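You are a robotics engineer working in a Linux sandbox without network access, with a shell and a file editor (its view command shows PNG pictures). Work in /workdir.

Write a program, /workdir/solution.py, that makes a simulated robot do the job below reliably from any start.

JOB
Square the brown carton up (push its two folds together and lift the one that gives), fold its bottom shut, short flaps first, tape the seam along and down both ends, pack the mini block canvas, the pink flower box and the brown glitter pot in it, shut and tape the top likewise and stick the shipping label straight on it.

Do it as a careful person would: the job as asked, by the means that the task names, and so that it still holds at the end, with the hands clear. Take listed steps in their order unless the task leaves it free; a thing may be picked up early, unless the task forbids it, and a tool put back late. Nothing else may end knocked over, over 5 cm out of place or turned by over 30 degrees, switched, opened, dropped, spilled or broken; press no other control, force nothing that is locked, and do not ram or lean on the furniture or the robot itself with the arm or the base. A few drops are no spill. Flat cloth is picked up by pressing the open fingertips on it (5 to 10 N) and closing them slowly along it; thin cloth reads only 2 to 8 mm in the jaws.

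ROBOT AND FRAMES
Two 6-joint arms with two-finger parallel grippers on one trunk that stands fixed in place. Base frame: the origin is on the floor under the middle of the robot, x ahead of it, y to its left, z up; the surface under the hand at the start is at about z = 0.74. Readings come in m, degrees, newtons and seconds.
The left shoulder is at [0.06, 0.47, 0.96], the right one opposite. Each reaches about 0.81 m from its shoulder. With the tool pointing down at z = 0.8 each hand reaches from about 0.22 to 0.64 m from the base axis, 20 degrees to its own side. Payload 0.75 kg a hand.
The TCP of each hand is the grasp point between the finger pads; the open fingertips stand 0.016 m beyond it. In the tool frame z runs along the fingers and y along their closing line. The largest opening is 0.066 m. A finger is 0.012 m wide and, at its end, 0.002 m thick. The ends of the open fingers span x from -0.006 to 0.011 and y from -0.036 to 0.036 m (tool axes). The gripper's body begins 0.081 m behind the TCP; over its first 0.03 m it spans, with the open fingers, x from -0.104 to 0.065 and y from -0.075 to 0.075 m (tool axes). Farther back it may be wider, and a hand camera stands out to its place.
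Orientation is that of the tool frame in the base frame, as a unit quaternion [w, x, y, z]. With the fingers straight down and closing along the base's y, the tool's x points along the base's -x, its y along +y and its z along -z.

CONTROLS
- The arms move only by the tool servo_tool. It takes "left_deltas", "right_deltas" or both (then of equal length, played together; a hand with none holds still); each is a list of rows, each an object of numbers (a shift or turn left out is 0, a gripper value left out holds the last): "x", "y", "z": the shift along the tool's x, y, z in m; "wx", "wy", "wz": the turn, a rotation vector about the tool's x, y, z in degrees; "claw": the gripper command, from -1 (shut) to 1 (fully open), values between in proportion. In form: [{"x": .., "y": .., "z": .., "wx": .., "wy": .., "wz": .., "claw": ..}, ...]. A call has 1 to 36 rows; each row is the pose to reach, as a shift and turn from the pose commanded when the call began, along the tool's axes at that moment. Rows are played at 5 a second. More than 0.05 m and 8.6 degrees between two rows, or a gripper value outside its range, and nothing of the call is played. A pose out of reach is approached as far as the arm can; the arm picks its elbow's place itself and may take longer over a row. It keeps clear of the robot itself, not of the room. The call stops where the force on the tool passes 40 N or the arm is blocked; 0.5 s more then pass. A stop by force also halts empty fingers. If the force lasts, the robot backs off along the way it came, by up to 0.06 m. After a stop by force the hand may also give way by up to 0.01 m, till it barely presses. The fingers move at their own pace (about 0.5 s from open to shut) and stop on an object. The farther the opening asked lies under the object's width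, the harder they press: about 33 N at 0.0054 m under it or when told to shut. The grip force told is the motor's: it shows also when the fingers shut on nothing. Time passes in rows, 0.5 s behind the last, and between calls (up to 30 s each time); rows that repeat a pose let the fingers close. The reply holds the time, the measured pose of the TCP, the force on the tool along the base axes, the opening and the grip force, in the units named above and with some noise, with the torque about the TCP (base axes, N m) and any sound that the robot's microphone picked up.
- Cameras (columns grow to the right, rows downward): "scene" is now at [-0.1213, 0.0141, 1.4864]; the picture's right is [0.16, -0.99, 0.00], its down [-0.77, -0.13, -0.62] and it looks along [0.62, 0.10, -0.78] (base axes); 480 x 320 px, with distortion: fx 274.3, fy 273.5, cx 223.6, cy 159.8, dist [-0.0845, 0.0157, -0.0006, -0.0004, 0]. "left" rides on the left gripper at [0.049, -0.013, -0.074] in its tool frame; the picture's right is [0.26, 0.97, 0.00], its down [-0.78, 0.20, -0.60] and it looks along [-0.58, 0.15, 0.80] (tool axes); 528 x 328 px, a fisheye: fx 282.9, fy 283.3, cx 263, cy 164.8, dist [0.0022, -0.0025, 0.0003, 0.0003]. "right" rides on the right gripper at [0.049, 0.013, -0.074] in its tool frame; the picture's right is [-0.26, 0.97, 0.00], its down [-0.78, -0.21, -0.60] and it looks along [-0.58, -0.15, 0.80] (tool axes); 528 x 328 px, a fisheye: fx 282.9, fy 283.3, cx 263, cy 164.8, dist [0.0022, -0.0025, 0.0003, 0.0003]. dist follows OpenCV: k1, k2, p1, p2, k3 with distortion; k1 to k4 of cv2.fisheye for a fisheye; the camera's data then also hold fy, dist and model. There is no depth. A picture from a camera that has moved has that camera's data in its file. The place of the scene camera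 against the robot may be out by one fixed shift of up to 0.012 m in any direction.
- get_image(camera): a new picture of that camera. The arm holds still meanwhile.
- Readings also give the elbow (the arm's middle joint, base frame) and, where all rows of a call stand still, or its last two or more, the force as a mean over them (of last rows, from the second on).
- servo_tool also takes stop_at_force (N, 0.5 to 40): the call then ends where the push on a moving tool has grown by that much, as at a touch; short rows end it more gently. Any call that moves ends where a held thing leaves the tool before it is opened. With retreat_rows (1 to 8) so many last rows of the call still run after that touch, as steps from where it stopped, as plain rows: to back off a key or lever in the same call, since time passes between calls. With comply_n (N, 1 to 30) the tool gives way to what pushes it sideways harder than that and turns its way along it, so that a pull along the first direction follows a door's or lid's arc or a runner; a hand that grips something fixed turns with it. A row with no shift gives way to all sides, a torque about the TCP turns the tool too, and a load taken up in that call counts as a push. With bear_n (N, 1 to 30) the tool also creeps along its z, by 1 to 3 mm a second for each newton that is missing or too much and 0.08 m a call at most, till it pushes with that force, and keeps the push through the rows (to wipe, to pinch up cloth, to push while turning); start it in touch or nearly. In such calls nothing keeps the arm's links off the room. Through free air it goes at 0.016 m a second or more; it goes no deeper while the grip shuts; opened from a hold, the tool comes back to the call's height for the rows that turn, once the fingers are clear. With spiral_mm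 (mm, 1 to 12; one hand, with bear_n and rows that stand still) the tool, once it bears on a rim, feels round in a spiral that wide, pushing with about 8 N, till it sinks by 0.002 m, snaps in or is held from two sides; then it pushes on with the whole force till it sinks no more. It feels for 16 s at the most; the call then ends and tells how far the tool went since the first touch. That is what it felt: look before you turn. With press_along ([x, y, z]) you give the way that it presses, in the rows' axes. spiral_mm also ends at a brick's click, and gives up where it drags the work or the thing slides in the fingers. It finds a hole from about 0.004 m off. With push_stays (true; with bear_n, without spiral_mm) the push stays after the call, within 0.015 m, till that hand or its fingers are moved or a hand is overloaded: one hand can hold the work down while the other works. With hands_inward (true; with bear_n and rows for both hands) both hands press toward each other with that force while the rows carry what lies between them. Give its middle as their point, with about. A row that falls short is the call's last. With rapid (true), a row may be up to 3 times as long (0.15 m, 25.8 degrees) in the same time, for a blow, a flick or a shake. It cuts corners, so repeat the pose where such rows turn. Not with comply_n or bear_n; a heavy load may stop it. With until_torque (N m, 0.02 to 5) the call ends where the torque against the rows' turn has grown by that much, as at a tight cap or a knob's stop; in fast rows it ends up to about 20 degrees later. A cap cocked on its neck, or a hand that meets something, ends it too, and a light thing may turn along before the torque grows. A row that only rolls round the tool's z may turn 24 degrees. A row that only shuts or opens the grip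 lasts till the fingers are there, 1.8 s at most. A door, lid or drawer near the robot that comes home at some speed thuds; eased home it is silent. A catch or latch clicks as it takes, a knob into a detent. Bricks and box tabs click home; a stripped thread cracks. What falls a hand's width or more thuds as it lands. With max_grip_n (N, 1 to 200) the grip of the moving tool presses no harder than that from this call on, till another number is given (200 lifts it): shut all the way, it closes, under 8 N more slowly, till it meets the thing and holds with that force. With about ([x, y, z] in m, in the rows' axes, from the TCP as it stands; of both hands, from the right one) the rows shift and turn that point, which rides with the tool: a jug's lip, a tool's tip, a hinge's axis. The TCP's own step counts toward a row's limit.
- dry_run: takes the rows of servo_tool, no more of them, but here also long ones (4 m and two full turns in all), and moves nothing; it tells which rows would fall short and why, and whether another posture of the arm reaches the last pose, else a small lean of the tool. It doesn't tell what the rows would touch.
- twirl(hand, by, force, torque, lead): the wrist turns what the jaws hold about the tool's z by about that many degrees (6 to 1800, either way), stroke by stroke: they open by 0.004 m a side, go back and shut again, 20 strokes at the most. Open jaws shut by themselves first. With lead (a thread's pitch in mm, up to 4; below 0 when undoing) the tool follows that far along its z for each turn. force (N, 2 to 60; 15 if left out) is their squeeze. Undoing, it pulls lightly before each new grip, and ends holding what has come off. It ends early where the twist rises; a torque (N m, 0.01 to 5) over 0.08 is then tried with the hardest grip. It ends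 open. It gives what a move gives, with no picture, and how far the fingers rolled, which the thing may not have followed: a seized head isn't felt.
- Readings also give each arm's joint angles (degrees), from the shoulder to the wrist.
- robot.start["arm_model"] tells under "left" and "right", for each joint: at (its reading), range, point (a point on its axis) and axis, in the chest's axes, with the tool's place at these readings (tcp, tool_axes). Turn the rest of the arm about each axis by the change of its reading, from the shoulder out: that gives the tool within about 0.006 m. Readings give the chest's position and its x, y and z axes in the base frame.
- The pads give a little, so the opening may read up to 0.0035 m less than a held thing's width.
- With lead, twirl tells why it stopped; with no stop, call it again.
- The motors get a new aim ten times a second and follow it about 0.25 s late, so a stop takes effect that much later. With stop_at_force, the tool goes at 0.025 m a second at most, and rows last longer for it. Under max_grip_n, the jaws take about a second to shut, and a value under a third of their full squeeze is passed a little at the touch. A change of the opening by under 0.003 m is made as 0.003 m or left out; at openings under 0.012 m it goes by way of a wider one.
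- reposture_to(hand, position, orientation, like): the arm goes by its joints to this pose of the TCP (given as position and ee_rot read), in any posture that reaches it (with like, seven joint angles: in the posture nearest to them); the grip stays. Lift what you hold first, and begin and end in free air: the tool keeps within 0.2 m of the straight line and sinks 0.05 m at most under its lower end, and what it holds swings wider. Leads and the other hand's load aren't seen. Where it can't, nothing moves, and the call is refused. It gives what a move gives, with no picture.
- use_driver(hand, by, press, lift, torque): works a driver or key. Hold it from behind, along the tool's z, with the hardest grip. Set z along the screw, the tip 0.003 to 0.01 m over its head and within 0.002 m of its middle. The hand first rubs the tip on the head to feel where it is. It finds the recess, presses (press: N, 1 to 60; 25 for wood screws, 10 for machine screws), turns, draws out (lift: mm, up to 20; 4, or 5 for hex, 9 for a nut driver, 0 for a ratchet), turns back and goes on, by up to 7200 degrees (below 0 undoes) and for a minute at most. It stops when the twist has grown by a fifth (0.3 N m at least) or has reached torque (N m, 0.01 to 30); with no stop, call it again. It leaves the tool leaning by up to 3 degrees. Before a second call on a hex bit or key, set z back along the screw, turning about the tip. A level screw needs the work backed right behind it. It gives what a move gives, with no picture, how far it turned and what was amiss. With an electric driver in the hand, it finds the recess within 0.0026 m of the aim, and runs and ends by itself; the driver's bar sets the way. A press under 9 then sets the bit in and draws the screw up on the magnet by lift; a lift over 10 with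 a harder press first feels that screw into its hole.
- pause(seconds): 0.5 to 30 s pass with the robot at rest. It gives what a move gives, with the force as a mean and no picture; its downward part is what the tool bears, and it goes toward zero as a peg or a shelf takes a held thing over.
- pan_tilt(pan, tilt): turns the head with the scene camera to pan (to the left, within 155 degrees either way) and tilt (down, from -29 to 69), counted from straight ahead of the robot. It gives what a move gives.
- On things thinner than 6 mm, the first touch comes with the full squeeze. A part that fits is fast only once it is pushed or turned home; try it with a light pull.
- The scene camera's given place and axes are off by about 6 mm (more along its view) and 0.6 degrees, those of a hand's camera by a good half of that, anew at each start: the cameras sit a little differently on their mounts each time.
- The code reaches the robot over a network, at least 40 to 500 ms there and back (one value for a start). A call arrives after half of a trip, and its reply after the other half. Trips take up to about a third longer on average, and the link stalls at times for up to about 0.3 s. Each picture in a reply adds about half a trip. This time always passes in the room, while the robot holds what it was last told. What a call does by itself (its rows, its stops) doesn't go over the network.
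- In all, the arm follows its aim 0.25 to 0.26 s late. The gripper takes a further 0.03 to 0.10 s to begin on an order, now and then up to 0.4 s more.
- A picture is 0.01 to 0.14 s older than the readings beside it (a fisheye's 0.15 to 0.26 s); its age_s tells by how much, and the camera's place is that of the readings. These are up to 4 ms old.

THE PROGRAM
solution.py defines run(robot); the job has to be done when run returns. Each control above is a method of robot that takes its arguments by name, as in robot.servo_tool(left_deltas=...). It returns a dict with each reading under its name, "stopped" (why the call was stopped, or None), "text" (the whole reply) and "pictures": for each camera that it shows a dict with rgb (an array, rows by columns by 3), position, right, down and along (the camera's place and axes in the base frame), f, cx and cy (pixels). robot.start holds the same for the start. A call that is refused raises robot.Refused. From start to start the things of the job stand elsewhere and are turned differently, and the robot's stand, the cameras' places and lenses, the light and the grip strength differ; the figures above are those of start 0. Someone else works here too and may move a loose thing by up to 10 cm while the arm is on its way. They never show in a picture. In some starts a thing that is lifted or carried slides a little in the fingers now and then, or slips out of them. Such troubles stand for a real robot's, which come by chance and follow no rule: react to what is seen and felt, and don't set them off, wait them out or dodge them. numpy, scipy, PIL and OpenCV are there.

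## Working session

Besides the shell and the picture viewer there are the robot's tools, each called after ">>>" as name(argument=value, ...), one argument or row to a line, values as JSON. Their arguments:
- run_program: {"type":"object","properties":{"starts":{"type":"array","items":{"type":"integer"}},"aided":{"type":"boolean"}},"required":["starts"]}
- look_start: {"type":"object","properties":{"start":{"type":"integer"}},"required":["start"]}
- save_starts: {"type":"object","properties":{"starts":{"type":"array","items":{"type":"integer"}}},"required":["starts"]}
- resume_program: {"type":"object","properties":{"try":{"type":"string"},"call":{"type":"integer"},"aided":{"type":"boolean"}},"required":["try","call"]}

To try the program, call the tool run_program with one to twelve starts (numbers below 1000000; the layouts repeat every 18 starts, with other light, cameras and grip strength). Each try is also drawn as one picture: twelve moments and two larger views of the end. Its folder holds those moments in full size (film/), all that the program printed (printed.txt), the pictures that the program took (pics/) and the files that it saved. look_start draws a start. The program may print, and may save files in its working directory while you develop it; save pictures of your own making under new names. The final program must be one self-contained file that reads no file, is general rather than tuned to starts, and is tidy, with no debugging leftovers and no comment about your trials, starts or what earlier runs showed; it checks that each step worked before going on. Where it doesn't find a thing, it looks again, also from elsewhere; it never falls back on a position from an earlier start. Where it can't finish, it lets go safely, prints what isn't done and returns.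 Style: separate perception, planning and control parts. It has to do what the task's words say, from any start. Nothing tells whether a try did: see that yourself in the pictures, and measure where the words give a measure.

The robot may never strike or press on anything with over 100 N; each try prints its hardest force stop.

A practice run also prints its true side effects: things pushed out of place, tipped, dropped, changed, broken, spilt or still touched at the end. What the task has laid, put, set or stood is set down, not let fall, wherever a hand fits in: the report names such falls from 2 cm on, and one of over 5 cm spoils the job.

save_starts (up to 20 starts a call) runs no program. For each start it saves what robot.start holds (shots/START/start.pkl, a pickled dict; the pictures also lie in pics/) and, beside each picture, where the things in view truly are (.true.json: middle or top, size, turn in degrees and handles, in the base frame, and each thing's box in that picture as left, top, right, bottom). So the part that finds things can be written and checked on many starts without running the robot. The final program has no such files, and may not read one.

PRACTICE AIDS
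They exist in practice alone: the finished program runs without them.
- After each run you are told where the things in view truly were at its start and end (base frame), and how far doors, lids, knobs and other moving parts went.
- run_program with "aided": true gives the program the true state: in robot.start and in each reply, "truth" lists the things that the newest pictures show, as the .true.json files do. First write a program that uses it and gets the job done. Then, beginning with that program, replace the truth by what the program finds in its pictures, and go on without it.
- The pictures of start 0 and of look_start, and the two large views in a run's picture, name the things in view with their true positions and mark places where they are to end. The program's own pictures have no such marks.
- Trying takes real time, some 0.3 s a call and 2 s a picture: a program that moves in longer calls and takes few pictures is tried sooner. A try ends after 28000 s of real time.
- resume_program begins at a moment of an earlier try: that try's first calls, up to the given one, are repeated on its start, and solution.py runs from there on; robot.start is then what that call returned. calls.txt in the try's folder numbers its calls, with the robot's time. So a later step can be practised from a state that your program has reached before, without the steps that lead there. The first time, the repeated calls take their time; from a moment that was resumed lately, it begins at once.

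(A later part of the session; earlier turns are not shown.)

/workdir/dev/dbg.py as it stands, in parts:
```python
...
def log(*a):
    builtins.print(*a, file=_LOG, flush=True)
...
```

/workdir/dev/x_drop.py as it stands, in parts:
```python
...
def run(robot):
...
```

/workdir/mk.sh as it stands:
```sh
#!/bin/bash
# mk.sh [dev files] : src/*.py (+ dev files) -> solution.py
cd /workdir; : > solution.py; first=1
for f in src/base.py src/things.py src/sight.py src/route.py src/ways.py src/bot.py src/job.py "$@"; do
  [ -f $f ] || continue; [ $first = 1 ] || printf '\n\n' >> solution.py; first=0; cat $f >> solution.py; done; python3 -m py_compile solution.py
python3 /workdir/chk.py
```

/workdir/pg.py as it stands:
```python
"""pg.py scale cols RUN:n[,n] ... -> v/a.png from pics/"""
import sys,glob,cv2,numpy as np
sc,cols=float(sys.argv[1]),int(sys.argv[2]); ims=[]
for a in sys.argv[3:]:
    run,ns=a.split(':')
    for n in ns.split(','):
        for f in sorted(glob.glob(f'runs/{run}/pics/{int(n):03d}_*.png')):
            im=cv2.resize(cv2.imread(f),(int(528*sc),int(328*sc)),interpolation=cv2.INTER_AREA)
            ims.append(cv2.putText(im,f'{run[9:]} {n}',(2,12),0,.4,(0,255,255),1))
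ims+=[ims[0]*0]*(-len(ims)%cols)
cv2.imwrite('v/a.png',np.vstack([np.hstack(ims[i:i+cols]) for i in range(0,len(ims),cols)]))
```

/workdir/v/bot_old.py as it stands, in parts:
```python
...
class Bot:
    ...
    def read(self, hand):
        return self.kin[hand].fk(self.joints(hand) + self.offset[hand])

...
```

>>> run_program(
  starts=[232,224,1,6,15],
  aided=true,
)

```text
start 232: the program ran to its end; ended at 928 s after 469 calls; force stops 0; side effects: none; picture: runs/146_start232/film.png
truly, at the start (base frame, m): brown carton middle [0.363, -0.181, 0.742], turned -79.0 degrees; mini block canvas middle [0.36, 0.059, 0.757], turned 124.0 degrees; brown carton inside top [0.315, -0.19, 0.823], turned -79.0 degrees; pink flower box middle [0.332, 0.204, 0.757], turned 126.0 degrees; brown glitter pot middle [0.481, 0.001, 0.76], turned 33.0 degrees; shipping label middle [0.555, 0.129, 0.815], turned -73.0 degrees; brown carton left wall middle [0.358, -0.151, 0.748], turned to 2.0 degrees (shut 90.0, open 0.0); brown carton left bottom flap middle [0.267, -0.169, 0.748], turned to 0.0 degrees (shut 90.0, open 0.0); brown carton front bottom flap middle [0.269, -0.199, 0.742], turned to 0.0 degrees (shut 90.0, open 0.0); brown carton back wall middle [0.394, -0.338, 0.751], turned to 178.0 degrees (shut 90.0, open 0.0); brown carton left top flap middle [0.449, -0.133, 0.748], turned to 0.0 degrees (shut 90.0, open 0.0); brown carton front top flap middle [0.458, -0.162, 0.742], turned to 0.0 degrees (shut 90.0, open 0.0); brown carton back bottom flap middle [0.299, -0.356, 0.751], turned to 0.0 degrees (shut 90.0, open 0.0); brown carton back top flap middle [0.488, -0.319, 0.751], turned to 0.0 degrees (shut 90.0, open 0.0);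 red tape gun middle [0.418, -0.522, 0.769], turned 24.0 degrees; carton leaflet middle [0.713, -0.241, 0.873], turned -93.0 degrees
truly, at the end (base frame, m): brown carton middle [0.323, -0.201, 0.876], turned -65.0 degrees; mini block canvas middle [0.459, 0.242, 0.757], turned -149.0 degrees; pink flower box middle [0.332, 0.204, 0.757], turned 126.0 degrees; brown glitter pot middle [0.34, 0.32, 0.76], turned 74.0 degrees; shipping label middle [0.555, 0.129, 0.815], turned -73.0 degrees; brown carton right wall middle [0.446, -0.271, 0.876], turned to 87.6 degrees (shut 90.0, open 0.0); brown carton right bottom flap middle [0.43, -0.234, 0.924], turned to 95.4 degrees (shut 90.0, open 0.0); brown carton front bottom flap middle [0.353, -0.187, 0.956], turned to 53.4 degrees (shut 90.0, open 0.0); red tape gun middle [0.59, -0.464, 0.789], turned 114.0 degrees; brown carton right top flap middle [0.445, -0.271, 0.784], turned to 0.7 degrees (shut 90.0, open 0.0); brown carton back bottom flap middle [0.445, -0.152, 0.956], turned to 53.4 degrees (shut 90.0, open 0.0); brown carton front top flap middle [0.324, -0.201, 0.78], turned to 1.4 degrees (shut 90.0, open 0.0); brown carton left wall middle [0.352, -0.068, 0.876], turned to 87.6 degrees (shut 90.0, open 0.0); label feeder middle [0.579, 0.136, 0.777], turned -73.0 degrees; brown carton left bottom flap middle [0.367, -0.106, 0.924], turned to 95.7 degrees (shut 90.0, open 0.0); brown carton back wall middle [0.474, -0.138, 0.876], turned to 92.4 degrees (shut 90.0, open 0.0)
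truly, parts that move: brown carton left wall turns from 90 (shut) to 0 (open) degrees: 2 at the start, 2 to 135 on the way, 87.6 at the end; brown carton left bottom flap turns from 90 (shut) to 0 (open) degrees: 0 at the start, 0 to 165.2 on the way, 95.7 at the end; brown carton front bottom flap turns from 90 (shut) to 0 (open) degrees: 0 at the start, 0 to 90.5 on the way, 53.4 at the end; brown carton back wall turns from 90 (shut) to 0 (open) degrees: 178 at the start, 45 to 178 on the way, 92.4 at the end; brown carton left top flap turns from 90 (shut) to 0 (open) degrees: 0 at the start, 0 to 0 on the way, 0 at the end; brown carton front top flap turns from 90 (shut) to 0 (open) degrees: 0 at the start, -1.6 to 1.6 on the way, 1.4 at the end; brown carton back bottom flap turns from 90 (shut) to 0 (open) degrees: 0 at the start, 0 to 90.4 on the way, 53.4 at the end; brown carton back top flap turns from 90 (shut) to 0 (open) degrees: 0 at the start, 0 to 3.8 on the way, 0.5 at the end
trouble: the hands have no room or no reach for it
the right hand gets no hold of the right hand gets no hold of the right hand gets no hold of the right hand gets no hold of

start 224: the program ran to its end; ended at 537 s after 290 calls; force stops 0; side effects: tape gun on the floor; picture: runs/146_start224/film.png
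truly, at the start (base frame, m): brown carton middle [0.398, -0.131, 0.742], turned -56.0 degrees; mini block canvas middle [0.378, 0.075, 0.757], turned 105.0 degrees; brown carton inside top [0.357, -0.159, 0.823], turned -56.0 degrees; pink flower box middle [0.366, 0.199, 0.757], turned 122.0 degrees; brown glitter pot middle [0.486, 0.058, 0.76], turned -24.0 degrees; shipping label middle [0.595, 0.144, 0.815], turned -64.0 degrees; brown carton left bottom flap middle [0.305, -0.158, 0.748], turned to 0.0 degrees (shut 90.0, open 0.0); brown carton left wall middle [0.382, -0.106, 0.748], turned to 2.0 degrees (shut 90.0, open 0.0); brown carton front bottom flap middle [0.318, -0.185, 0.742], turned to 0.0 degrees (shut 90.0, open 0.0); brown carton left top flap middle [0.458, -0.055, 0.748], turned to 0.0 degrees (shut 90.0, open 0.0); brown carton front top flap middle [0.478, -0.078, 0.742], turned to 0.0 degrees (shut 90.0, open 0.0); brown carton back bottom flap middle [0.407, -0.318, 0.751], turned to 0.0 degrees (shut 90.0, open 0.0); brown carton back wall middle [0.487, -0.264, 0.751], turned to 178.0 degrees (shut 90.0, open 0.0); label feeder middle [0.618, 0.155, 0.777], turned -64.0 degrees; brown carton back top flap middle [0.567, -0.211, 0.751], turned to 0.0 degrees (shut 90.0, open 0.0)
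truly, at the end (base frame, m): brown carton middle [0.328, -0.21, 0.876], turned -68.0 degrees; mini block canvas middle [0.461, 0.248, 0.757], turned -149.0 degrees; brown carton inside top [0.404, -0.18, 0.926], turned -68.0 degrees; pink flower box middle [0.366, 0.199, 0.757], turned 122.0 degrees; brown glitter pot middle [0.342, 0.286, 0.76], turned -85.0 degrees; shipping label middle [0.595, 0.144, 0.815], turned -64.0 degrees; brown carton right wall middle [0.446, -0.287, 0.876], turned to 87.6 degrees (shut 90.0, open 0.0); brown carton right bottom flap middle [0.433, -0.249, 0.923], turned to 97.7 degrees (shut 90.0, open 0.0); brown carton front bottom flap middle [0.358, -0.198, 0.956], turned to 53.4 degrees (shut 90.0, open 0.0); brown carton right top flap middle [0.446, -0.287, 0.784], turned to -0.5 degrees (shut 90.0, open 0.0); brown carton back bottom flap middle [0.452, -0.168, 0.956], turned to 53.4 degrees (shut 90.0, open 0.0); brown carton front top flap middle [0.329, -0.21, 0.78], turned to 1.1 degrees (shut 90.0, open 0.0); brown carton left bottom flap middle [0.377, -0.117, 0.923], turned to 96.9 degrees (shut 90.0, open 0.0); brown carton back wall middle [0.482, -0.156, 0.876], turned to 92.4 degrees (shut 90.0, open 0.0); brown carton left wall middle [0.364, -0.079, 0.876], turned to 87.6 degrees (shut 90.0, open 0.0); label feeder middle [0.618, 0.155, 0.777], turned -64.0 degrees
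truly, parts that move: brown carton left bottom flap turns from 90 (shut) to 0 (open) degrees: 0 at the start, 0 to 166.1 on the way, 96.9 at the end; brown carton left wall turns from 90 (shut) to 0 (open) degrees: 2 at the start, 2 to 135 on the way, 87.6 at the end; brown carton front bottom flap turns from 90 (shut) to 0 (open) degrees: 0 at the start, 0 to 90.5 on the way, 53.4 at the end; brown carton left top flap turns from 90 (shut) to 0 (open) degrees: 0 at the start, 0 to 0 on the way, -0 at the end; brown carton front top flap turns from 90 (shut) to 0 (open) degrees: 0 at the start, -2 to 2.3 on the way, 1.1 at the end; brown carton back bottom flap turns from 90 (shut) to 0 (open) degrees: 0 at the start, 0 to 90.5 on the way, 53.4 at the end; brown carton back wall turns from 90 (shut) to 0 (open) degrees: 178 at the start, 45 to 178 on the way, 92.4 at the end; brown carton back top flap turns from 90 (shut) to 0 (open) degrees: 0 at the start, 0 to 4.2 on the way, 0.6 at the end
the tape gun is nowhere to be

start 1: the program ran to its end; ended at 556 s after 312 calls; force stops 0; side effects: tape gun on the floor; picture: runs/146_start1/film.png
truly, at the start (base frame, m): brown carton middle [0.413, -0.122, 0.742], turned -94.0 degrees; mini block canvas middle [0.299, 0.066, 0.757], turned -100.0 degrees; brown carton inside top [0.364, -0.119, 0.823], turned -94.0 degrees; pink flower box middle [0.326, 0.215, 0.757], turned 162.0 degrees; brown glitter pot middle [0.41, 0.093, 0.76], turned -62.0 degrees; shipping label middle [0.556, 0.093, 0.815], turned -69.0 degrees; brown carton left bottom flap middle [0.323, -0.086, 0.748], turned to 0.0 degrees (shut 90.0, open 0.0); brown carton front bottom flap middle [0.317, -0.116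, 0.742], turned to 0.0 degrees (shut 90.0, open 0.0); brown carton left wall middle [0.415, -0.092, 0.748], turned to 2.0 degrees (shut 90.0, open 0.0); label feeder middle [0.58, 0.102, 0.777], turned -69.0 degrees; brown carton back bottom flap middle [0.306, -0.275, 0.751], turned to 0.0 degrees (shut 90.0, open 0.0); brown carton back wall middle [0.402, -0.282, 0.751], turned to 178.0 degrees (shut 90.0, open 0.0); brown carton left top flap middle [0.507, -0.099, 0.748], turned to 0.0 degrees (shut 90.0, open 0.0); brown carton front top flap middle [0.509, -0.129, 0.742], turned to 0.0 degrees (shut 90.0, open 0.0); brown carton back top flap middle [0.498, -0.288, 0.751], turned to 0.0 degrees (shut 90.0, open 0.0); carton leaflet middle [0.667, -0.206, 0.873], turned -90.0 degrees
truly, at the end (base frame, m): brown carton middle [0.302, -0.238, 0.876], turned -65.0 degrees; mini block canvas middle [0.456, 0.28, 0.757], turned -110.0 degrees; brown carton inside top [0.376, -0.204, 0.926], turned -65.0 degrees; pink flower box middle [0.326, 0.215, 0.757], turned 162.0 degrees; brown glitter pot middle [0.415, 0.202, 0.76], turned -82.0 degrees; shipping label middle [0.556, 0.093, 0.815], turned -69.0 degrees; brown carton right wall middle [0.424, -0.309, 0.876], turned to 87.6 degrees (shut 90.0, open 0.0); brown carton right bottom flap middle [0.409, -0.272, 0.924], turned to 96.3 degrees (shut 90.0, open 0.0); brown carton front bottom flap middle [0.332, -0.225, 0.956], turned to 53.4 degrees (shut 90.0, open 0.0); brown carton right top flap middle [0.424, -0.309, 0.784], turned to 0.1 degrees (shut 90.0, open 0.0); brown carton back bottom flap middle [0.424, -0.19, 0.956], turned to 53.4 degrees (shut 90.0, open 0.0); brown carton front top flap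 middle [0.303, -0.238, 0.78], turned to 1.1 degrees (shut 90.0, open 0.0); brown carton left bottom flap middle [0.346, -0.143, 0.925], turned to 95.1 degrees (shut 90.0, open 0.0); brown carton back wall middle [0.453, -0.176, 0.876], turned to 92.4 degrees (shut 90.0, open 0.0); label feeder middle [0.58, 0.102, 0.777], turned -69.0 degrees; brown carton left wall middle [0.331, -0.106, 0.876], turned to 87.6 degrees (shut 90.0, open 0.0)
truly, parts that move: brown carton left bottom flap turns from 90 (shut) to 0 (open) degrees: 0 at the start, 0 to 165.1 on the way, 95.1 at the end; brown carton front bottom flap turns from 90 (shut) to 0 (open) degrees: 0 at the start, 0 to 90.5 on the way, 53.4 at the end; brown carton left wall turns from 90 (shut) to 0 (open) degrees: 2 at the start, 2 to 135 on the way, 87.6 at the end; brown carton back bottom flap turns from 90 (shut) to 0 (open) degrees: 0 at the start, -0.5 to 90.4 on the way, 53.4 at the end; brown carton back wall turns from 90 (shut) to 0 (open) degrees: 178 at the start, 45 to 178 on the way, 92.4 at the end; brown carton left top flap turns from 90 (shut) to 0 (open) degrees: 0 at the start, 0 to 0 on the way, 0 at the end; brown carton front top flap turns from 90 (shut) to 0 (open) degrees: 0 at the start, -0.6 to 1.1 on the way, 1.1 at the end; brown carton back top flap turns from 90 (shut) to 0 (open) degrees: 0 at the start, 0 to 2.2 on the way, 0.9 at the end
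the tape gun is nowhere to be

start 6: the program ran to its end; ended at 533 s after 280 calls; force stops 0; side effects: tape gun on the floor; picture: runs/146_start6/film.png
truly, at the start (base frame, m): brown carton middle [0.375, -0.004, 0.742], turned -90.0 degrees; mini block canvas middle [0.35, 0.185, 0.757], turned 127.0 degrees; brown carton inside top [0.326, -0.004, 0.823], turned -90.0 degrees; pink flower box middle [0.322, 0.303, 0.757], turned -160.0 degrees; brown glitter pot middle [0.572, 0.075, 0.76], turned 75.0 degrees; shipping label middle [0.581, 0.219, 0.815], turned -87.0 degrees; brown carton left wall middle [0.375, 0.026, 0.748], turned to 2.0 degrees (shut 90.0, open 0.0); brown carton front bottom flap middle [0.279, -0.004, 0.742], turned to 0.0 degrees (shut 90.0, open 0.0); brown carton left bottom flap middle [0.283, 0.026, 0.748], turned to 0.0 degrees (shut 90.0, open 0.0); brown carton back wall middle [0.377, -0.164, 0.751], turned to 178.0 degrees (shut 90.0, open 0.0); brown carton back bottom flap middle [0.28, -0.164, 0.751], turned to 0.0 degrees (shut 90.0, open 0.0); label feeder middle [0.607, 0.22, 0.777], turned -87.0 degrees; brown carton left top flap middle [0.468, 0.027, 0.748], turned to 0.0 degrees (shut 90.0, open 0.0); brown carton front top flap middle [0.472, -0.003, 0.742], turned to 0.0 degrees (shut 90.0, open 0.0); brown carton back top flap middle [0.473, -0.163, 0.751], turned to 0.0 degrees (shut 90.0, open 0.0); red tape gun middle [0.472, -0.401, 0.769], turned 4.0 degrees
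truly, at the end (base frame, m): brown carton middle [0.304, -0.238, 0.876], turned -65.0 degrees; mini block canvas middle [0.35, 0.185, 0.757], turned 127.0 degrees; brown carton inside top [0.379, -0.204, 0.926], turned -65.0 degrees; pink flower box middle [0.322, 0.303, 0.757], turned -160.0 degrees; brown glitter pot middle [0.572, 0.075, 0.76], turned 75.0 degrees; shipping label middle [0.581, 0.219, 0.815], turned -87.0 degrees; brown carton right wall middle [0.427, -0.309, 0.876], turned to 87.6 degrees (shut 90.0, open 0.0); brown carton right bottom flap middle [0.411, -0.271, 0.925], turned to 94.2 degrees (shut 90.0, open 0.0); brown carton front bottom flap middle [0.334, -0.224, 0.956], turned to 53.4 degrees (shut 90.0, open 0.0); brown carton right top flap middle [0.427, -0.309, 0.784], turned to 0.1 degrees (shut 90.0, open 0.0); brown carton back bottom flap middle [0.426, -0.189, 0.956], turned to 53.4 degrees (shut 90.0, open 0.0); brown carton front top flap middle [0.305, -0.238, 0.78], turned to 0.9 degrees (shut 90.0, open 0.0); brown carton left bottom flap middle [0.349, -0.143, 0.924], turned to 96.2 degrees (shut 90.0, open 0.0); brown carton back wall middle [0.456, -0.176, 0.876], turned to 92.4 degrees (shut 90.0, open 0.0); label feeder middle [0.607, 0.22, 0.777], turned -87.0 degrees; brown carton left wall middle [0.334, -0.105, 0.876], turned to 87.6 degrees (shut 90.0, open 0.0)
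truly, parts that move: brown carton left wall turns from 90 (shut) to 0 (open) degrees: 2 at the start, 2 to 135 on the way, 87.6 at the end; brown carton front bottom flap turns from 90 (shut) to 0 (open) degrees: 0 at the start, -0.8 to 90.4 on the way, 53.4 at the end; brown carton left bottom flap turns from 90 (shut) to 0 (open) degrees: 0 at the start, 0 to 164.7 on the way, 96.2 at the end; brown carton back wall turns from 90 (shut) to 0 (open) degrees: 178 at the start, 45 to 178 on the way, 92.4 at the end; brown carton back bottom flap turns from 90 (shut) to 0 (open) degrees: 0 at the start, -1.5 to 90.4 on the way, 53.4 at the end; brown carton left top flap turns from 90 (shut) to 0 (open) degrees: 0 at the start, 0 to 0 on the way, 0 at the end; brown carton front top flap turns from 90 (shut) to 0 (open) degrees: 0 at the start, -0.8 to 0.9 on the way, 0.9 at the end; brown carton back top flap turns from 90 (shut) to 0 (open) degrees: 0 at the start, 0 to 2.4 on the way, 0.8 at the end
the tape gun is nowhere to be

start 15: the program ran to its end; ended at 538 s after 318 calls; force stops 0; side effects: none; picture: runs/146_start15/film.png
truly, at the start (base frame, m): brown carton middle [0.425, -0.116, 0.742], turned -74.0 degrees; mini block canvas middle [0.351, 0.064, 0.757], turned -97.0 degrees; brown carton inside top [0.377, -0.129, 0.823], turned -74.0 degrees; pink flower box middle [0.327, 0.185, 0.757], turned -151.0 degrees; brown glitter pot middle [0.449, 0.071, 0.76], turned 72.0 degrees; shipping label middle [0.533, 0.184, 0.815], turned -79.0 degrees; brown carton front bottom flap middle [0.332, -0.142, 0.742], turned to 0.0 degrees (shut 90.0, open 0.0); brown carton left bottom flap middle [0.328, -0.112, 0.748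], turned to 0.0 degrees (shut 90.0, open 0.0); brown carton back bottom flap middle [0.375, -0.296, 0.751], turned to 0.0 degrees (shut 90.0, open 0.0); brown carton left wall middle [0.417, -0.087, 0.748], turned to 2.0 degrees (shut 90.0, open 0.0); brown carton back wall middle [0.468, -0.27, 0.751], turned to 178.0 degrees (shut 90.0, open 0.0); brown carton left top flap middle [0.506, -0.062, 0.748], turned to 0.0 degrees (shut 90.0, open 0.0); brown carton front top flap middle [0.518, -0.09, 0.742], turned to 0.0 degrees (shut 90.0, open 0.0); brown carton back top flap middle [0.561, -0.243, 0.751], turned to 0.0 degrees (shut 90.0, open 0.0); label feeder middle [0.558, 0.189, 0.777], turned -79.0 degrees; carton leaflet middle [0.735, -0.188, 0.873], turned -87.0 degrees
truly, at the end (base frame, m): brown carton middle [0.306, -0.231, 0.876], turned -66.0 degrees; mini block canvas middle [0.386, 0.281, 0.757], turned -150.0 degrees; brown carton inside top [0.38, -0.197, 0.926], turned -66.0 degrees; pink flower box middle [0.327, 0.185, 0.757], turned -151.0 degrees; brown glitter pot middle [0.449, 0.071, 0.76], turned 72.0 degrees; shipping label middle [0.533, 0.184, 0.815], turned -79.0 degrees; brown carton right wall middle [0.427, -0.302, 0.876], turned to 87.6 degrees (shut 90.0, open 0.0); brown carton right bottom flap middle [0.412, -0.265, 0.923], turned to 97.0 degrees (shut 90.0, open 0.0); brown carton front bottom flap middle [0.336, -0.217, 0.956], turned to 53.4 degrees (shut 90.0, open 0.0); brown carton right top flap middle [0.427, -0.303, 0.784], turned to -0.8 degrees (shut 90.0, open 0.0); brown carton back bottom flap middle [0.428, -0.183, 0.956], turned to 53.4 degrees (shut 90.0, open 0.0); label feeder middle [0.558, 0.189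, 0.777], turned -79.0 degrees; brown carton front top flap middle [0.307, -0.23, 0.78], turned to 1.2 degrees (shut 90.0, open 0.0); brown carton left bottom flap middle [0.351, -0.135, 0.922], turned to 98.3 degrees (shut 90.0, open 0.0); brown carton back wall middle [0.458, -0.17, 0.876], turned to 92.4 degrees (shut 90.0, open 0.0); brown carton left wall middle [0.336, -0.098, 0.876], turned to 87.6 degrees (shut 90.0, open 0.0)
truly, parts that move: brown carton front bottom flap turns from 90 (shut) to 0 (open) degrees: 0 at the start, -0.1 to 90.6 on the way, 53.4 at the end; brown carton left bottom flap turns from 90 (shut) to 0 (open) degrees: 0 at the start, 0 to 166.3 on the way, 98.3 at the end; brown carton back bottom flap turns from 90 (shut) to 0 (open) degrees: 0 at the start, -0.9 to 90.5 on the way, 53.4 at the end; brown carton left wall turns from 90 (shut) to 0 (open) degrees: 2 at the start, 2 to 135 on the way, 87.6 at the end; brown carton back wall turns from 90 (shut) to 0 (open) degrees: 178 at the start, 45 to 178 on the way, 92.4 at the end; brown carton left top flap turns from 90 (shut) to 0 (open) degrees: 0 at the start, 0 to 0 on the way, 0 at the end; brown carton front top flap turns from 90 (shut) to 0 (open) degrees: 0 at the start, -0.5 to 1.2 on the way, 1.2 at the end; brown carton back top flap turns from 90 (shut) to 0 (open) degrees: 0 at the start, -0.1 to 2.6 on the way, 0.8 at the end
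the right hand does not get to the right hand does not get to the right hand does not get to the right hand does not get to
```

```bash
cd /workdir && for s in 232 224 1 6 15; do echo "-- $s"; grep -E "DROP|GS |^T " runs/146_start$s/log.txt | cut -c1-110 | head -9; done; cat > t_g.py <<'E'
import re,subprocess,sys
a=[]
for r in sys.argv[1:]:
    ns=re.findall(r'GS dropped n=(\d+)',open(f'runs/{r}/log.txt').read()); a.append(f'{r}:{ns[-1]}')
    ns=re.findall(r'GS back n=(\d+)',open(f'runs/{r}/log.txt').read()); a[-1]+=','+ns[-1]
subprocess.run(['python3','pg.py','1','2']+a)
E
python3 t_g.py 146_start232 146_start15
```

```text
-- 232
== DROP 0
  GS dropped n=292 c [ 0.59  -0.464  0.789] yaw 114 d [-0.401  0.898  0.18 ]
  GS back n=329 c [ 0.59  -0.464  0.789] yaw 114 d [-0.401  0.898  0.18 ]
== DROP 1
T the right hand gets no hold of the tape gun
  GS back n=364 c [ 0.59  -0.464  0.789] yaw 114 d [-0.401  0.898  0.18 ]
== DROP 2
T the right hand gets no hold of the tape gun
  GS back n=399 c [ 0.59  -0.464  0.789] yaw 114 d [-0.401  0.898  0.18 ]
-- 224
== DROP 2
  GS dropped n=241 unseen
  GS back n=266 unseen
== DROP 0
T the tape gun is nowhere to be seen
  GS back n=290 unseen
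-- 1
== DROP 2
  GS dropped n=263 unseen
  GS back n=288 unseen
== DROP 0
T the tape gun is nowhere to be seen
  GS back n=312 unseen
-- 6
== DROP 2
  GS dropped n=231 unseen
  GS back n=256 unseen
== DROP 0
T the tape gun is nowhere to be seen
  GS back n=280 unseen
-- 15
== DROP 1
  GS dropped n=260 unseen
  GS back n=270 unseen
== DROP 2
T the right hand does not get to [ 0.75 -0.7   0.84]
  GS back n=282 unseen
== DROP 0
T the right hand does not get to [ 0.75 -0.7   0.84]
  GS back n=294 unseen
```

View /workdir/v/a.png

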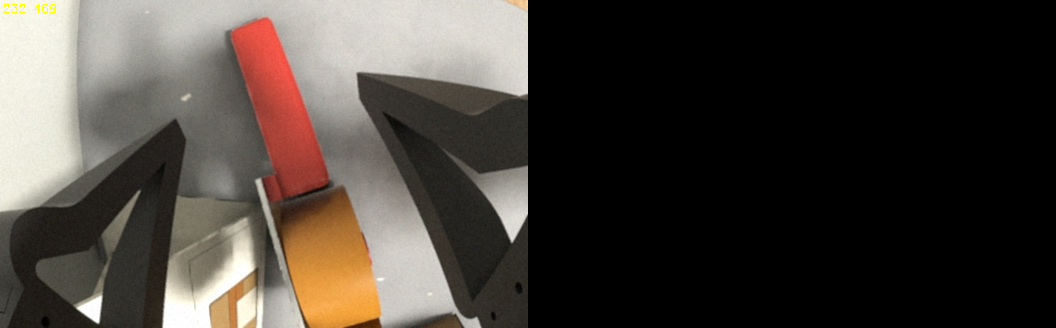

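```bash
cd /workdir; ./mk.sh dev/dbg.py dev/x_flip.py
```

```text
(no output)
```

>>> run_program(
  starts=[6,9],
  aided=true,
)

```text
start 6: the program ran to its end; ended at 602 s after 290 calls; force stops 0; side effects: none; picture: runs/147_start6/film.png
truly, at the start (base frame, m): brown carton middle [0.375, -0.004, 0.742], turned -90.0 degrees; mini block canvas middle [0.35, 0.185, 0.757], turned 127.0 degrees; brown carton inside top [0.326, -0.004, 0.823], turned -90.0 degrees; pink flower box middle [0.322, 0.303, 0.757], turned -160.0 degrees; brown glitter pot middle [0.572, 0.075, 0.76], turned 75.0 degrees; shipping label middle [0.581, 0.219, 0.815], turned -87.0 degrees; brown carton left wall middle [0.375, 0.026, 0.748], turned to 2.0 degrees (shut 90.0, open 0.0); brown carton front bottom flap middle [0.279, -0.004, 0.742], turned to 0.0 degrees (shut 90.0, open 0.0); brown carton left bottom flap middle [0.283, 0.026, 0.748], turned to 0.0 degrees (shut 90.0, open 0.0); brown carton back wall middle [0.377, -0.164, 0.751], turned to 178.0 degrees (shut 90.0, open 0.0); brown carton back bottom flap middle [0.28, -0.164, 0.751], turned to 0.0 degrees (shut 90.0, open 0.0); label feeder middle [0.607, 0.22, 0.777], turned -87.0 degrees; brown carton left top flap middle [0.468, 0.027, 0.748], turned to 0.0 degrees (shut 90.0, open 0.0); brown carton front top flap middle [0.472, -0.003, 0.742], turned to 0.0 degrees (shut 90.0, open 0.0); brown carton back top flap middle [0.473, -0.163, 0.751], turned to 0.0 degrees (shut 90.0, open 0.0); red tape gun middle [0.472, -0.401, 0.769], turned 4.0 degrees
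truly, at the end (base frame, m): brown carton middle [0.375, -0.004, 0.742], turned -90.0 degrees; mini block canvas middle [0.35, 0.185, 0.757], turned 127.0 degrees; brown carton inside top [0.326, -0.004, 0.824], turned -90.0 degrees; pink flower box middle [0.322, 0.303, 0.757], turned -160.0 degrees; brown glitter pot middle [0.572, 0.075, 0.76], turned 75.0 degrees; shipping label middle [0.581, 0.219, 0.815], turned -87.0 degrees; red tape gun middle [0.471, -0.478, 0.769], turned 2.0 degrees; brown carton left bottom flap middle [0.283, 0.026, 0.748], turned to 0.0 degrees (shut 90.0, open 0.0); brown carton left wall middle [0.375, 0.027, 0.748], turned to 2.0 degrees (shut 90.0, open 0.0); label feeder middle [0.607, 0.22, 0.777], turned -87.0 degrees; brown carton front bottom flap middle [0.279, -0.004, 0.742], turned to -0.0 degrees (shut 90.0, open 0.0); brown carton left top flap middle [0.468, 0.027, 0.748], turned to 0.0 degrees (shut 90.0, open 0.0); brown carton right bottom flap middle [0.284, -0.194, 0.745], turned to 0.0 degrees (shut 90.0, open 0.0); brown carton right wall middle [0.377, -0.194, 0.745], turned to 2.0 degrees (shut 90.0, open 0.0); brown carton front top flap middle [0.472, -0.003, 0.742], turned to -0.0 degrees (shut 90.0, open 0.0); brown carton back bottom flap middle [0.28, -0.164, 0.751], turned to 0.0 degrees (shut 90.0, open 0.0)
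truly, parts that move: brown carton left wall turns from 90 (shut) to 0 (open) degrees: 2 at the start, 2 to 2 on the way, 2 at the end; brown carton front bottom flap turns from 90 (shut) to 0 (open) degrees: 0 at the start, 0 to 0 on the way, -0 at the end; brown carton left bottom flap turns from 90 (shut) to 0 (open) degrees: 0 at the start, 0 to 0 on the way, 0 at the end; brown carton back wall turns from 90 (shut) to 0 (open) degrees: 178 at the start, 178 to 178 on the way, 178 at the end; brown carton back bottom flap turns from 90 (shut) to 0 (open) degrees: 0 at the start, 0 to 0 on the way, 0 at the end; brown carton left top flap turns from 90 (shut) to 0 (open) degrees: 0 at the start, 0 to 0 on the way, 0 at the end; brown carton front top flap turns from 90 (shut) to 0 (open) degrees: 0 at the start, 0 to 0 on the way, -0 at the end; brown carton back top flap turns from 90 (shut) to 0 (open) degrees: 0 at the start, 0 to 0 on the way, 0 at the end
ok ok ok ok

start 9: the program ran to its end; ended at 521 s after 256 calls; force stops 0; side effects: none; picture: runs/147_start9/film.png
truly, at the start (base frame, m): brown carton middle [0.435, -0.09, 0.742], turned -90.0 degrees; mini block canvas middle [0.35, 0.1, 0.757], turned -87.0 degrees; brown carton inside top [0.385, -0.09, 0.823], turned -90.0 degrees; pink flower box middle [0.408, 0.21, 0.757], turned -159.0 degrees; brown glitter pot middle [0.517, 0.065, 0.76], turned 143.0 degrees; shipping label middle [0.545, 0.175, 0.815], turned -90.0 degrees; label feeder middle [0.571, 0.175, 0.777], turned -90.0 degrees; brown carton left bottom flap middle [0.343, -0.06, 0.748], turned to 0.0 degrees (shut 90.0, open 0.0); brown carton back bottom flap middle [0.339, -0.25, 0.751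], turned to 0.0 degrees (shut 90.0, open 0.0); brown carton front bottom flap middle [0.339, -0.09, 0.742], turned to 0.0 degrees (shut 90.0, open 0.0); brown carton left wall middle [0.435, -0.06, 0.748], turned to 2.0 degrees (shut 90.0, open 0.0); brown carton back wall middle [0.435, -0.25, 0.751], turned to 178.0 degrees (shut 90.0, open 0.0); brown carton left top flap middle [0.527, -0.06, 0.748], turned to 0.0 degrees (shut 90.0, open 0.0); brown carton front top flap middle [0.531, -0.09, 0.742], turned to 0.0 degrees (shut 90.0, open 0.0); brown carton back top flap middle [0.531, -0.25, 0.751], turned to 0.0 degrees (shut 90.0, open 0.0)
truly, at the end (base frame, m): brown carton middle [0.436, -0.087, 0.742], turned -91.0 degrees; mini block canvas middle [0.35, 0.1, 0.757], turned -87.0 degrees; brown carton inside top [0.387, -0.086, 0.823], turned -91.0 degrees; pink flower box middle [0.408, 0.21, 0.757], turned -159.0 degrees; brown glitter pot middle [0.517, 0.065, 0.76], turned 143.0 degrees; shipping label middle [0.545, 0.175, 0.815], turned -90.0 degrees; red tape gun middle [0.466, -0.508, 0.769], turned 6.0 degrees; brown carton right bottom flap middle [0.342, -0.276, 0.745], turned to 0.0 degrees (shut 90.0, open 0.0); brown carton back bottom flap middle [0.338, -0.245, 0.751], turned to 0.0 degrees (shut 90.0, open 0.0); brown carton right wall middle [0.434, -0.277, 0.745], turned to 2.0 degrees (shut 90.0, open 0.0); label feeder middle [0.571, 0.175, 0.777], turned -90.0 degrees; brown carton back wall middle [0.435, -0.247, 0.751], turned to 178.0 degrees (shut 90.0, open 0.0); brown carton right top flap middle [0.527, -0.278, 0.745], turned to 0.0 degrees (shut 90.0, open 0.0); brown carton back top flap middle [0.531, -0.248, 0.751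], turned to 0.0 degrees (shut 90.0, open 0.0); brown carton left bottom flap middle [0.344, -0.055, 0.748], turned to 0.0 degrees (shut 90.0, open 0.0)
truly, parts that move: brown carton left bottom flap turns from 90 (shut) to 0 (open) degrees: 0 at the start, 0 to 0 on the way, 0 at the end; brown carton back bottom flap turns from 90 (shut) to 0 (open) degrees: 0 at the start, 0 to 0 on the way, 0 at the end; brown carton front bottom flap turns from 90 (shut) to 0 (open) degrees: 0 at the start, 0 to 0 on the way, -0 at the end; brown carton left wall turns from 90 (shut) to 0 (open) degrees: 2 at the start, 2 to 2 on the way, 2 at the end; brown carton back wall turns from 90 (shut) to 0 (open) degrees: 178 at the start, 178 to 178 on the way, 178 at the end; brown carton left top flap turns from 90 (shut) to 0 (open) degrees: 0 at the start, 0 to 0 on the way, 0 at the end; brown carton front top flap turns from 90 (shut) to 0 (open) degrees: 0 at the start, 0 to 0 on the way, 0 at the end; brown carton back top flap turns from 90 (shut) to 0 (open) degrees: 0 at the start, 0 to 0 on the way, 0 at the end
ok ok ok ok
```

```bash
cd /workdir && ./mk.sh && grep -c -i "truth\|pickle\|open(" solution.py; awk 'length>130' solution.py | wc -l; wc -l solution.py; python3 -m pyflakes solution.py 2>&1 | head -5; cp solution.py old/final_148.py; rm -rf old/src148; cp -r src old/src148
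```

```text
0
0
2730 solution.py
python3.13: No module named pyflakes
```

>>> run_program(
  starts=[236,237,238,239,240,241,242,243,244,245,246,247],
  aided=false,
)

```text
start 236: the program ran to its end; ended at 1347 s after 637 calls; force stops 0; side effects: none; picture: runs/148_start236/film.png
truly, at the start (base frame, m): brown carton middle [0.442, -0.074, 0.742], turned -91.0 degrees; mini block canvas middle [0.443, 0.181, 0.757], turned -56.0 degrees; brown carton inside top [0.392, -0.073, 0.823], turned -91.0 degrees; pink flower box middle [0.431, 0.28, 0.757], turned 92.0 degrees; brown glitter pot middle [0.542, 0.116, 0.76], turned 159.0 degrees; shipping label middle [0.549, 0.256, 0.815], turned -94.0 degrees; brown carton front bottom flap middle [0.346, -0.072, 0.742], turned to 0.0 degrees (shut 90.0, open 0.0); brown carton left bottom flap middle [0.35, -0.042, 0.748], turned to 0.0 degrees (shut 90.0, open 0.0); brown carton back bottom flap middle [0.342, -0.232, 0.751], turned to 0.0 degrees (shut 90.0, open 0.0); brown carton left wall middle [0.442, -0.044, 0.748], turned to 2.0 degrees (shut 90.0, open 0.0); brown carton back wall middle [0.438, -0.234, 0.751], turned to 178.0 degrees (shut 90.0, open 0.0); label feeder middle [0.575, 0.254, 0.777], turned -94.0 degrees; brown carton left top flap middle [0.535, -0.046, 0.748], turned to 0.0 degrees (shut 90.0, open 0.0); brown carton front top flap middle [0.538, -0.076, 0.742], turned to 0.0 degrees (shut 90.0, open 0.0); brown carton back top flap middle [0.535, -0.236, 0.751], turned to 0.0 degrees (shut 90.0, open 0.0); carton leaflet middle [0.715, -0.061, 0.873], turned -95.0 degrees
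truly, at the end (base frame, m): brown carton middle [0.472, -0.178, 0.797], turned -65.0 degrees; shipping label middle [0.369, -0.227, 0.855], turned -154.0 degrees; brown carton right top flap middle [0.427, -0.28, 0.845], turned to 96.0 degrees (shut 90.0, open 0.0); brown carton right wall middle [0.445, -0.317, 0.797], turned to 87.6 degrees (shut 90.0, open 0.0); brown carton back top flap middle [0.363, -0.235, 0.853], turned to 90.3 degrees (shut 90.0, open 0.0); brown carton back wall middle [0.326, -0.252, 0.797], turned to 92.4 degrees (shut 90.0, open 0.0); red tape gun middle [0.542, -0.426, 0.769], turned 1.0 degrees; label feeder middle [0.575, 0.254, 0.777], turned -94.0 degrees; brown carton front top flap middle [0.435, -0.195, 0.853], turned to 90.4 degrees (shut 90.0, open 0.0); brown carton left top flap middle [0.371, -0.149, 0.845], turned to 96.3 degrees (shut 90.0, open 0.0); brown carton left wall middle [0.352, -0.113, 0.797], turned to 87.6 degrees (shut 90.0, open 0.0)
truly, parts that move: brown carton front bottom flap turns from 90 (shut) to 0 (open) degrees: 0 at the start, 0 to 90.6 on the way, 90.1 at the end; brown carton left bottom flap turns from 90 (shut) to 0 (open) degrees: 0 at the start, 0 to 167.8 on the way, 89.7 at the end; brown carton back bottom flap turns from 90 (shut) to 0 (open) degrees: 0 at the start, -0.3 to 90.4 on the way, 90.1 at the end; brown carton left wall turns from 90 (shut) to 0 (open) degrees: 2 at the start, 2 to 135 on the way, 87.6 at the end; brown carton back wall turns from 90 (shut) to 0 (open) degrees: 178 at the start, 45 to 178 on the way, 92.4 at the end; brown carton left top flap turns from 90 (shut) to 0 (open) degrees: 0 at the start, 0 to 164.5 on the way, 96.3 at the end; brown carton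 front top flap turns from 90 (shut) to 0 (open) degrees: 0 at the start, -1.5 to 90.4 on the way, 90.4 at the end; brown carton back top flap turns from 90 (shut) to 0 (open) degrees: 0 at the start, -1.9 to 90.5 on the way, 90.3 at the end
The job is done.

start 237: the program ran to its end; ended at 1256 s after 675 calls; force stops 0; side effects: none; picture: runs/148_start237/film.png
truly, at the start (base frame, m): brown carton middle [0.385, -0.14, 0.742], turned -90.0 degrees; mini block canvas middle [0.3, 0.05, 0.757], turned -87.0 degrees; brown carton inside top [0.335, -0.14, 0.823], turned -90.0 degrees; pink flower box middle [0.321, 0.221, 0.757], turned 178.0 degrees; brown glitter pot middle [0.404, 0.107, 0.76], turned -8.0 degrees; shipping label middle [0.495, 0.125, 0.815], turned -90.0 degrees; brown carton back wall middle [0.385, -0.3, 0.751], turned to 178.0 degrees (shut 90.0, open 0.0); brown carton left wall middle [0.385, -0.11, 0.748], turned to 2.0 degrees (shut 90.0, open 0.0); brown carton front bottom flap middle [0.289, -0.14, 0.742], turned to 0.0 degrees (shut 90.0, open 0.0); brown carton back bottom flap middle [0.289, -0.3, 0.751], turned to 0.0 degrees (shut 90.0, open 0.0); brown carton left bottom flap middle [0.293, -0.11, 0.748], turned to 0.0 degrees (shut 90.0, open 0.0); brown carton front top flap middle [0.481, -0.14, 0.742], turned to 0.0 degrees (shut 90.0, open 0.0); brown carton left top flap middle [0.477, -0.11, 0.748], turned to 0.0 degrees (shut 90.0, open 0.0); brown carton back top flap middle [0.481, -0.3, 0.751], turned to 0.0 degrees (shut 90.0, open 0.0); carton leaflet middle [0.709, -0.22, 0.873], turned -90.0 degrees; label feeder middle [0.521, 0.125, 0.777], turned -90.0 degrees
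truly, at the end (base frame, m): brown carton middle [0.46, -0.17, 0.797], turned -68.0 degrees; shipping label middle [0.358, -0.214, 0.855], turned -157.0 degrees; red tape gun middle [0.419, -0.563, 0.769], turned 8.0 degrees; brown carton right top flap middle [0.411, -0.27, 0.846], turned to 94.3 degrees (shut 90.0, open 0.0); brown carton right wall middle [0.428, -0.307, 0.797], turned to 87.6 degrees (shut 90.0, open 0.0); brown carton back top flap middle [0.349, -0.222, 0.853], turned to 90.3 degrees (shut 90.0, open 0.0); brown carton back wall middle [0.311, -0.238, 0.797], turned to 92.4 degrees (shut 90.0, open 0.0); label feeder middle [0.521, 0.125, 0.777], turned -90.0 degrees; brown carton front top flap middle [0.423, -0.185, 0.853], turned to 90.3 degrees (shut 90.0, open 0.0); brown carton left top flap middle [0.36, -0.137, 0.846], turned to 93.7 degrees (shut 90.0, open 0.0)
truly, parts that move: brown carton back wall turns from 90 (shut) to 0 (open) degrees: 178 at the start, 45 to 178 on the way, 92.4 at the end; brown carton left wall turns from 90 (shut) to 0 (open) degrees: 2 at the start, 2 to 135 on the way, 87.6 at the end; brown carton front bottom flap turns from 90 (shut) to 0 (open) degrees: 0 at the start, 0 to 90.5 on the way, 90 at the end; brown carton back bottom flap turns from 90 (shut) to 0 (open) degrees: 0 at the start, 0 to 90.4 on the way, 90 at the end; brown carton left bottom flap turns from 90 (shut) to 0 (open) degrees: 0 at the start, 0 to 169.5 on the way, 89.7 at the end; brown carton front top flap turns from 90 (shut) to 0 (open) degrees: 0 at the start, -0.7 to 90.4 on the way, 90.3 at the end; brown carton left top flap turns from 90 (shut) to 0 (open) degrees: 0 at the start, 0 to 163.4 on the way, 93.7 at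 the end; brown carton back top flap turns from 90 (shut) to 0 (open) degrees: 0 at the start, -1.8 to 90.4 on the way, 90.3 at the end
The job is done.

start 238: the program ran to its end; ended at 1305 s after 728 calls; force stops 0; side effects: none; picture: runs/148_start238/film.png
truly, at the start (base frame, m): mini block canvas middle [0.368, -0.006, 0.757], turned -172.0 degrees; brown carton inside top [0.435, -0.19, 0.823], turned -90.0 degrees; pink flower box middle [0.5, 0.171, 0.757], turned -3.0 degrees; brown glitter pot middle [0.449, -0.041, 0.76], turned 13.0 degrees; shipping label middle [0.595, 0.075, 0.815], turned -90.0 degrees; brown carton front bottom flap middle [0.389, -0.19, 0.742], turned to 0.0 degrees (shut 90.0, open 0.0); brown carton left bottom flap middle [0.393, -0.16, 0.748], turned to 0.0 degrees (shut 90.0, open 0.0); brown carton back bottom flap middle [0.389, -0.35, 0.751], turned to 0.0 degrees (shut 90.0, open 0.0); brown carton left wall middle [0.485, -0.16, 0.748], turned to 2.0 degrees (shut 90.0, open 0.0); brown carton back wall middle [0.485, -0.35, 0.751], turned to 178.0 degrees (shut 90.0, open 0.0); brown carton left top flap middle [0.577, -0.16, 0.748], turned to 0.0 degrees (shut 90.0, open 0.0); brown carton front top flap middle [0.581, -0.19, 0.742], turned to 0.0 degrees (shut 90.0, open 0.0); brown carton back top flap middle [0.581, -0.35, 0.751], turned to 0.0 degrees (shut 90.0, open 0.0); label feeder middle [0.621, 0.075, 0.777], turned -90.0 degrees; carton leaflet middle [0.809, -0.27, 0.873], turned -90.0 degrees
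truly, at the end (base frame, m): brown carton middle [0.473, -0.177, 0.797], turned -84.0 degrees; mini block canvas middle [0.341, -0.187, 0.764], turned 7.0 degrees; pink flower box middle [0.419, -0.182, 0.765], turned 7.0 degrees; brown glitter pot middle [0.362, 0.18, 0.765], turned 159.0 degrees; shipping label middle [0.595, 0.075, 0.815], turned -90.0 degrees; brown carton right top flap middle [0.404, -0.3, 0.89], turned to -0.0 degrees (shut 90.0, open 0.0); brown carton right wall middle [0.404, -0.3, 0.797], turned to 87.7 degrees (shut 90.0, open 0.0); brown carton back top flap middle [0.31, -0.2, 0.894], turned to -1.4 degrees (shut 90.0, open 0.0); red tape gun middle [0.52, -0.607, 0.769], turned 6.0 degrees; brown carton right bottom flap middle [0.398, -0.259, 0.746], turned to 91.0 degrees (shut 90.0, open 0.0); brown carton back wall middle [0.311, -0.2, 0.797], turned to 92.3 degrees (shut 90.0, open 0.0); brown carton front top flap middle [0.473, -0.177, 0.894], turned to -0.2 degrees (shut 90.0, open 0.0); brown carton left top flap middle [0.38, -0.077, 0.89], turned to 0.0 degrees (shut 90.0, open 0.0); brown carton back bottom flap middle [0.352, -0.196, 0.742], turned to 90.3 degrees (shut 90.0, open 0.0); brown carton left wall middle [0.38, -0.077, 0.797], turned to 87.7 degrees (shut 90.0, open 0.0); label feeder middle [0.621, 0.075, 0.777], turned -90.0 degrees
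truly, parts that move: brown carton front bottom flap turns from 90 (shut) to 0 (open) degrees: 0 at the start, -0.7 to 90.4 on the way, 90.2 at the end; brown carton left bottom flap turns from 90 (shut) to 0 (open) degrees: 0 at the start, 0 to 163.1 on the way, 90.2 at the end; brown carton back bottom flap turns from 90 (shut) to 0 (open) degrees: 0 at the start, -1.2 to 90.5 on the way, 90.3 at the end; brown carton left wall turns from 90 (shut) to 0 (open) degrees: 2 at the start, 2 to 135 on the way, 87.7 at the end; brown carton back wall turns from 90 (shut) to 0 (open) degrees: 178 at the start, 45 to 178 on the way, 92.3 at the end; brown carton left top flap turns from 90 (shut) to 0 (open) degrees: 0 at the start, 0 to 0 on the way, 0 at the end; brown carton front top flap turns from 90 (shut) to 0 (open) degrees: 0 at the start, -0.2 to 3 on the way, -0.2 at the end; brown carton back top flap turns from 90 (shut) to 0 (open) degrees: 0 at the start, -1.4 to 1.5 on the way, -1.4 at the end
Stopped, because the left hand gets no hold of the brown glitter pot. Not done: pack the brown glitter pot, fold the short top flaps, fold the long top flaps, tape the top, take the label, stick the label on.

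start 239: the program ran to its end; ended at 1320 s after 701 calls; force stops 0; side effects: none; picture: runs/148_start239/film.png
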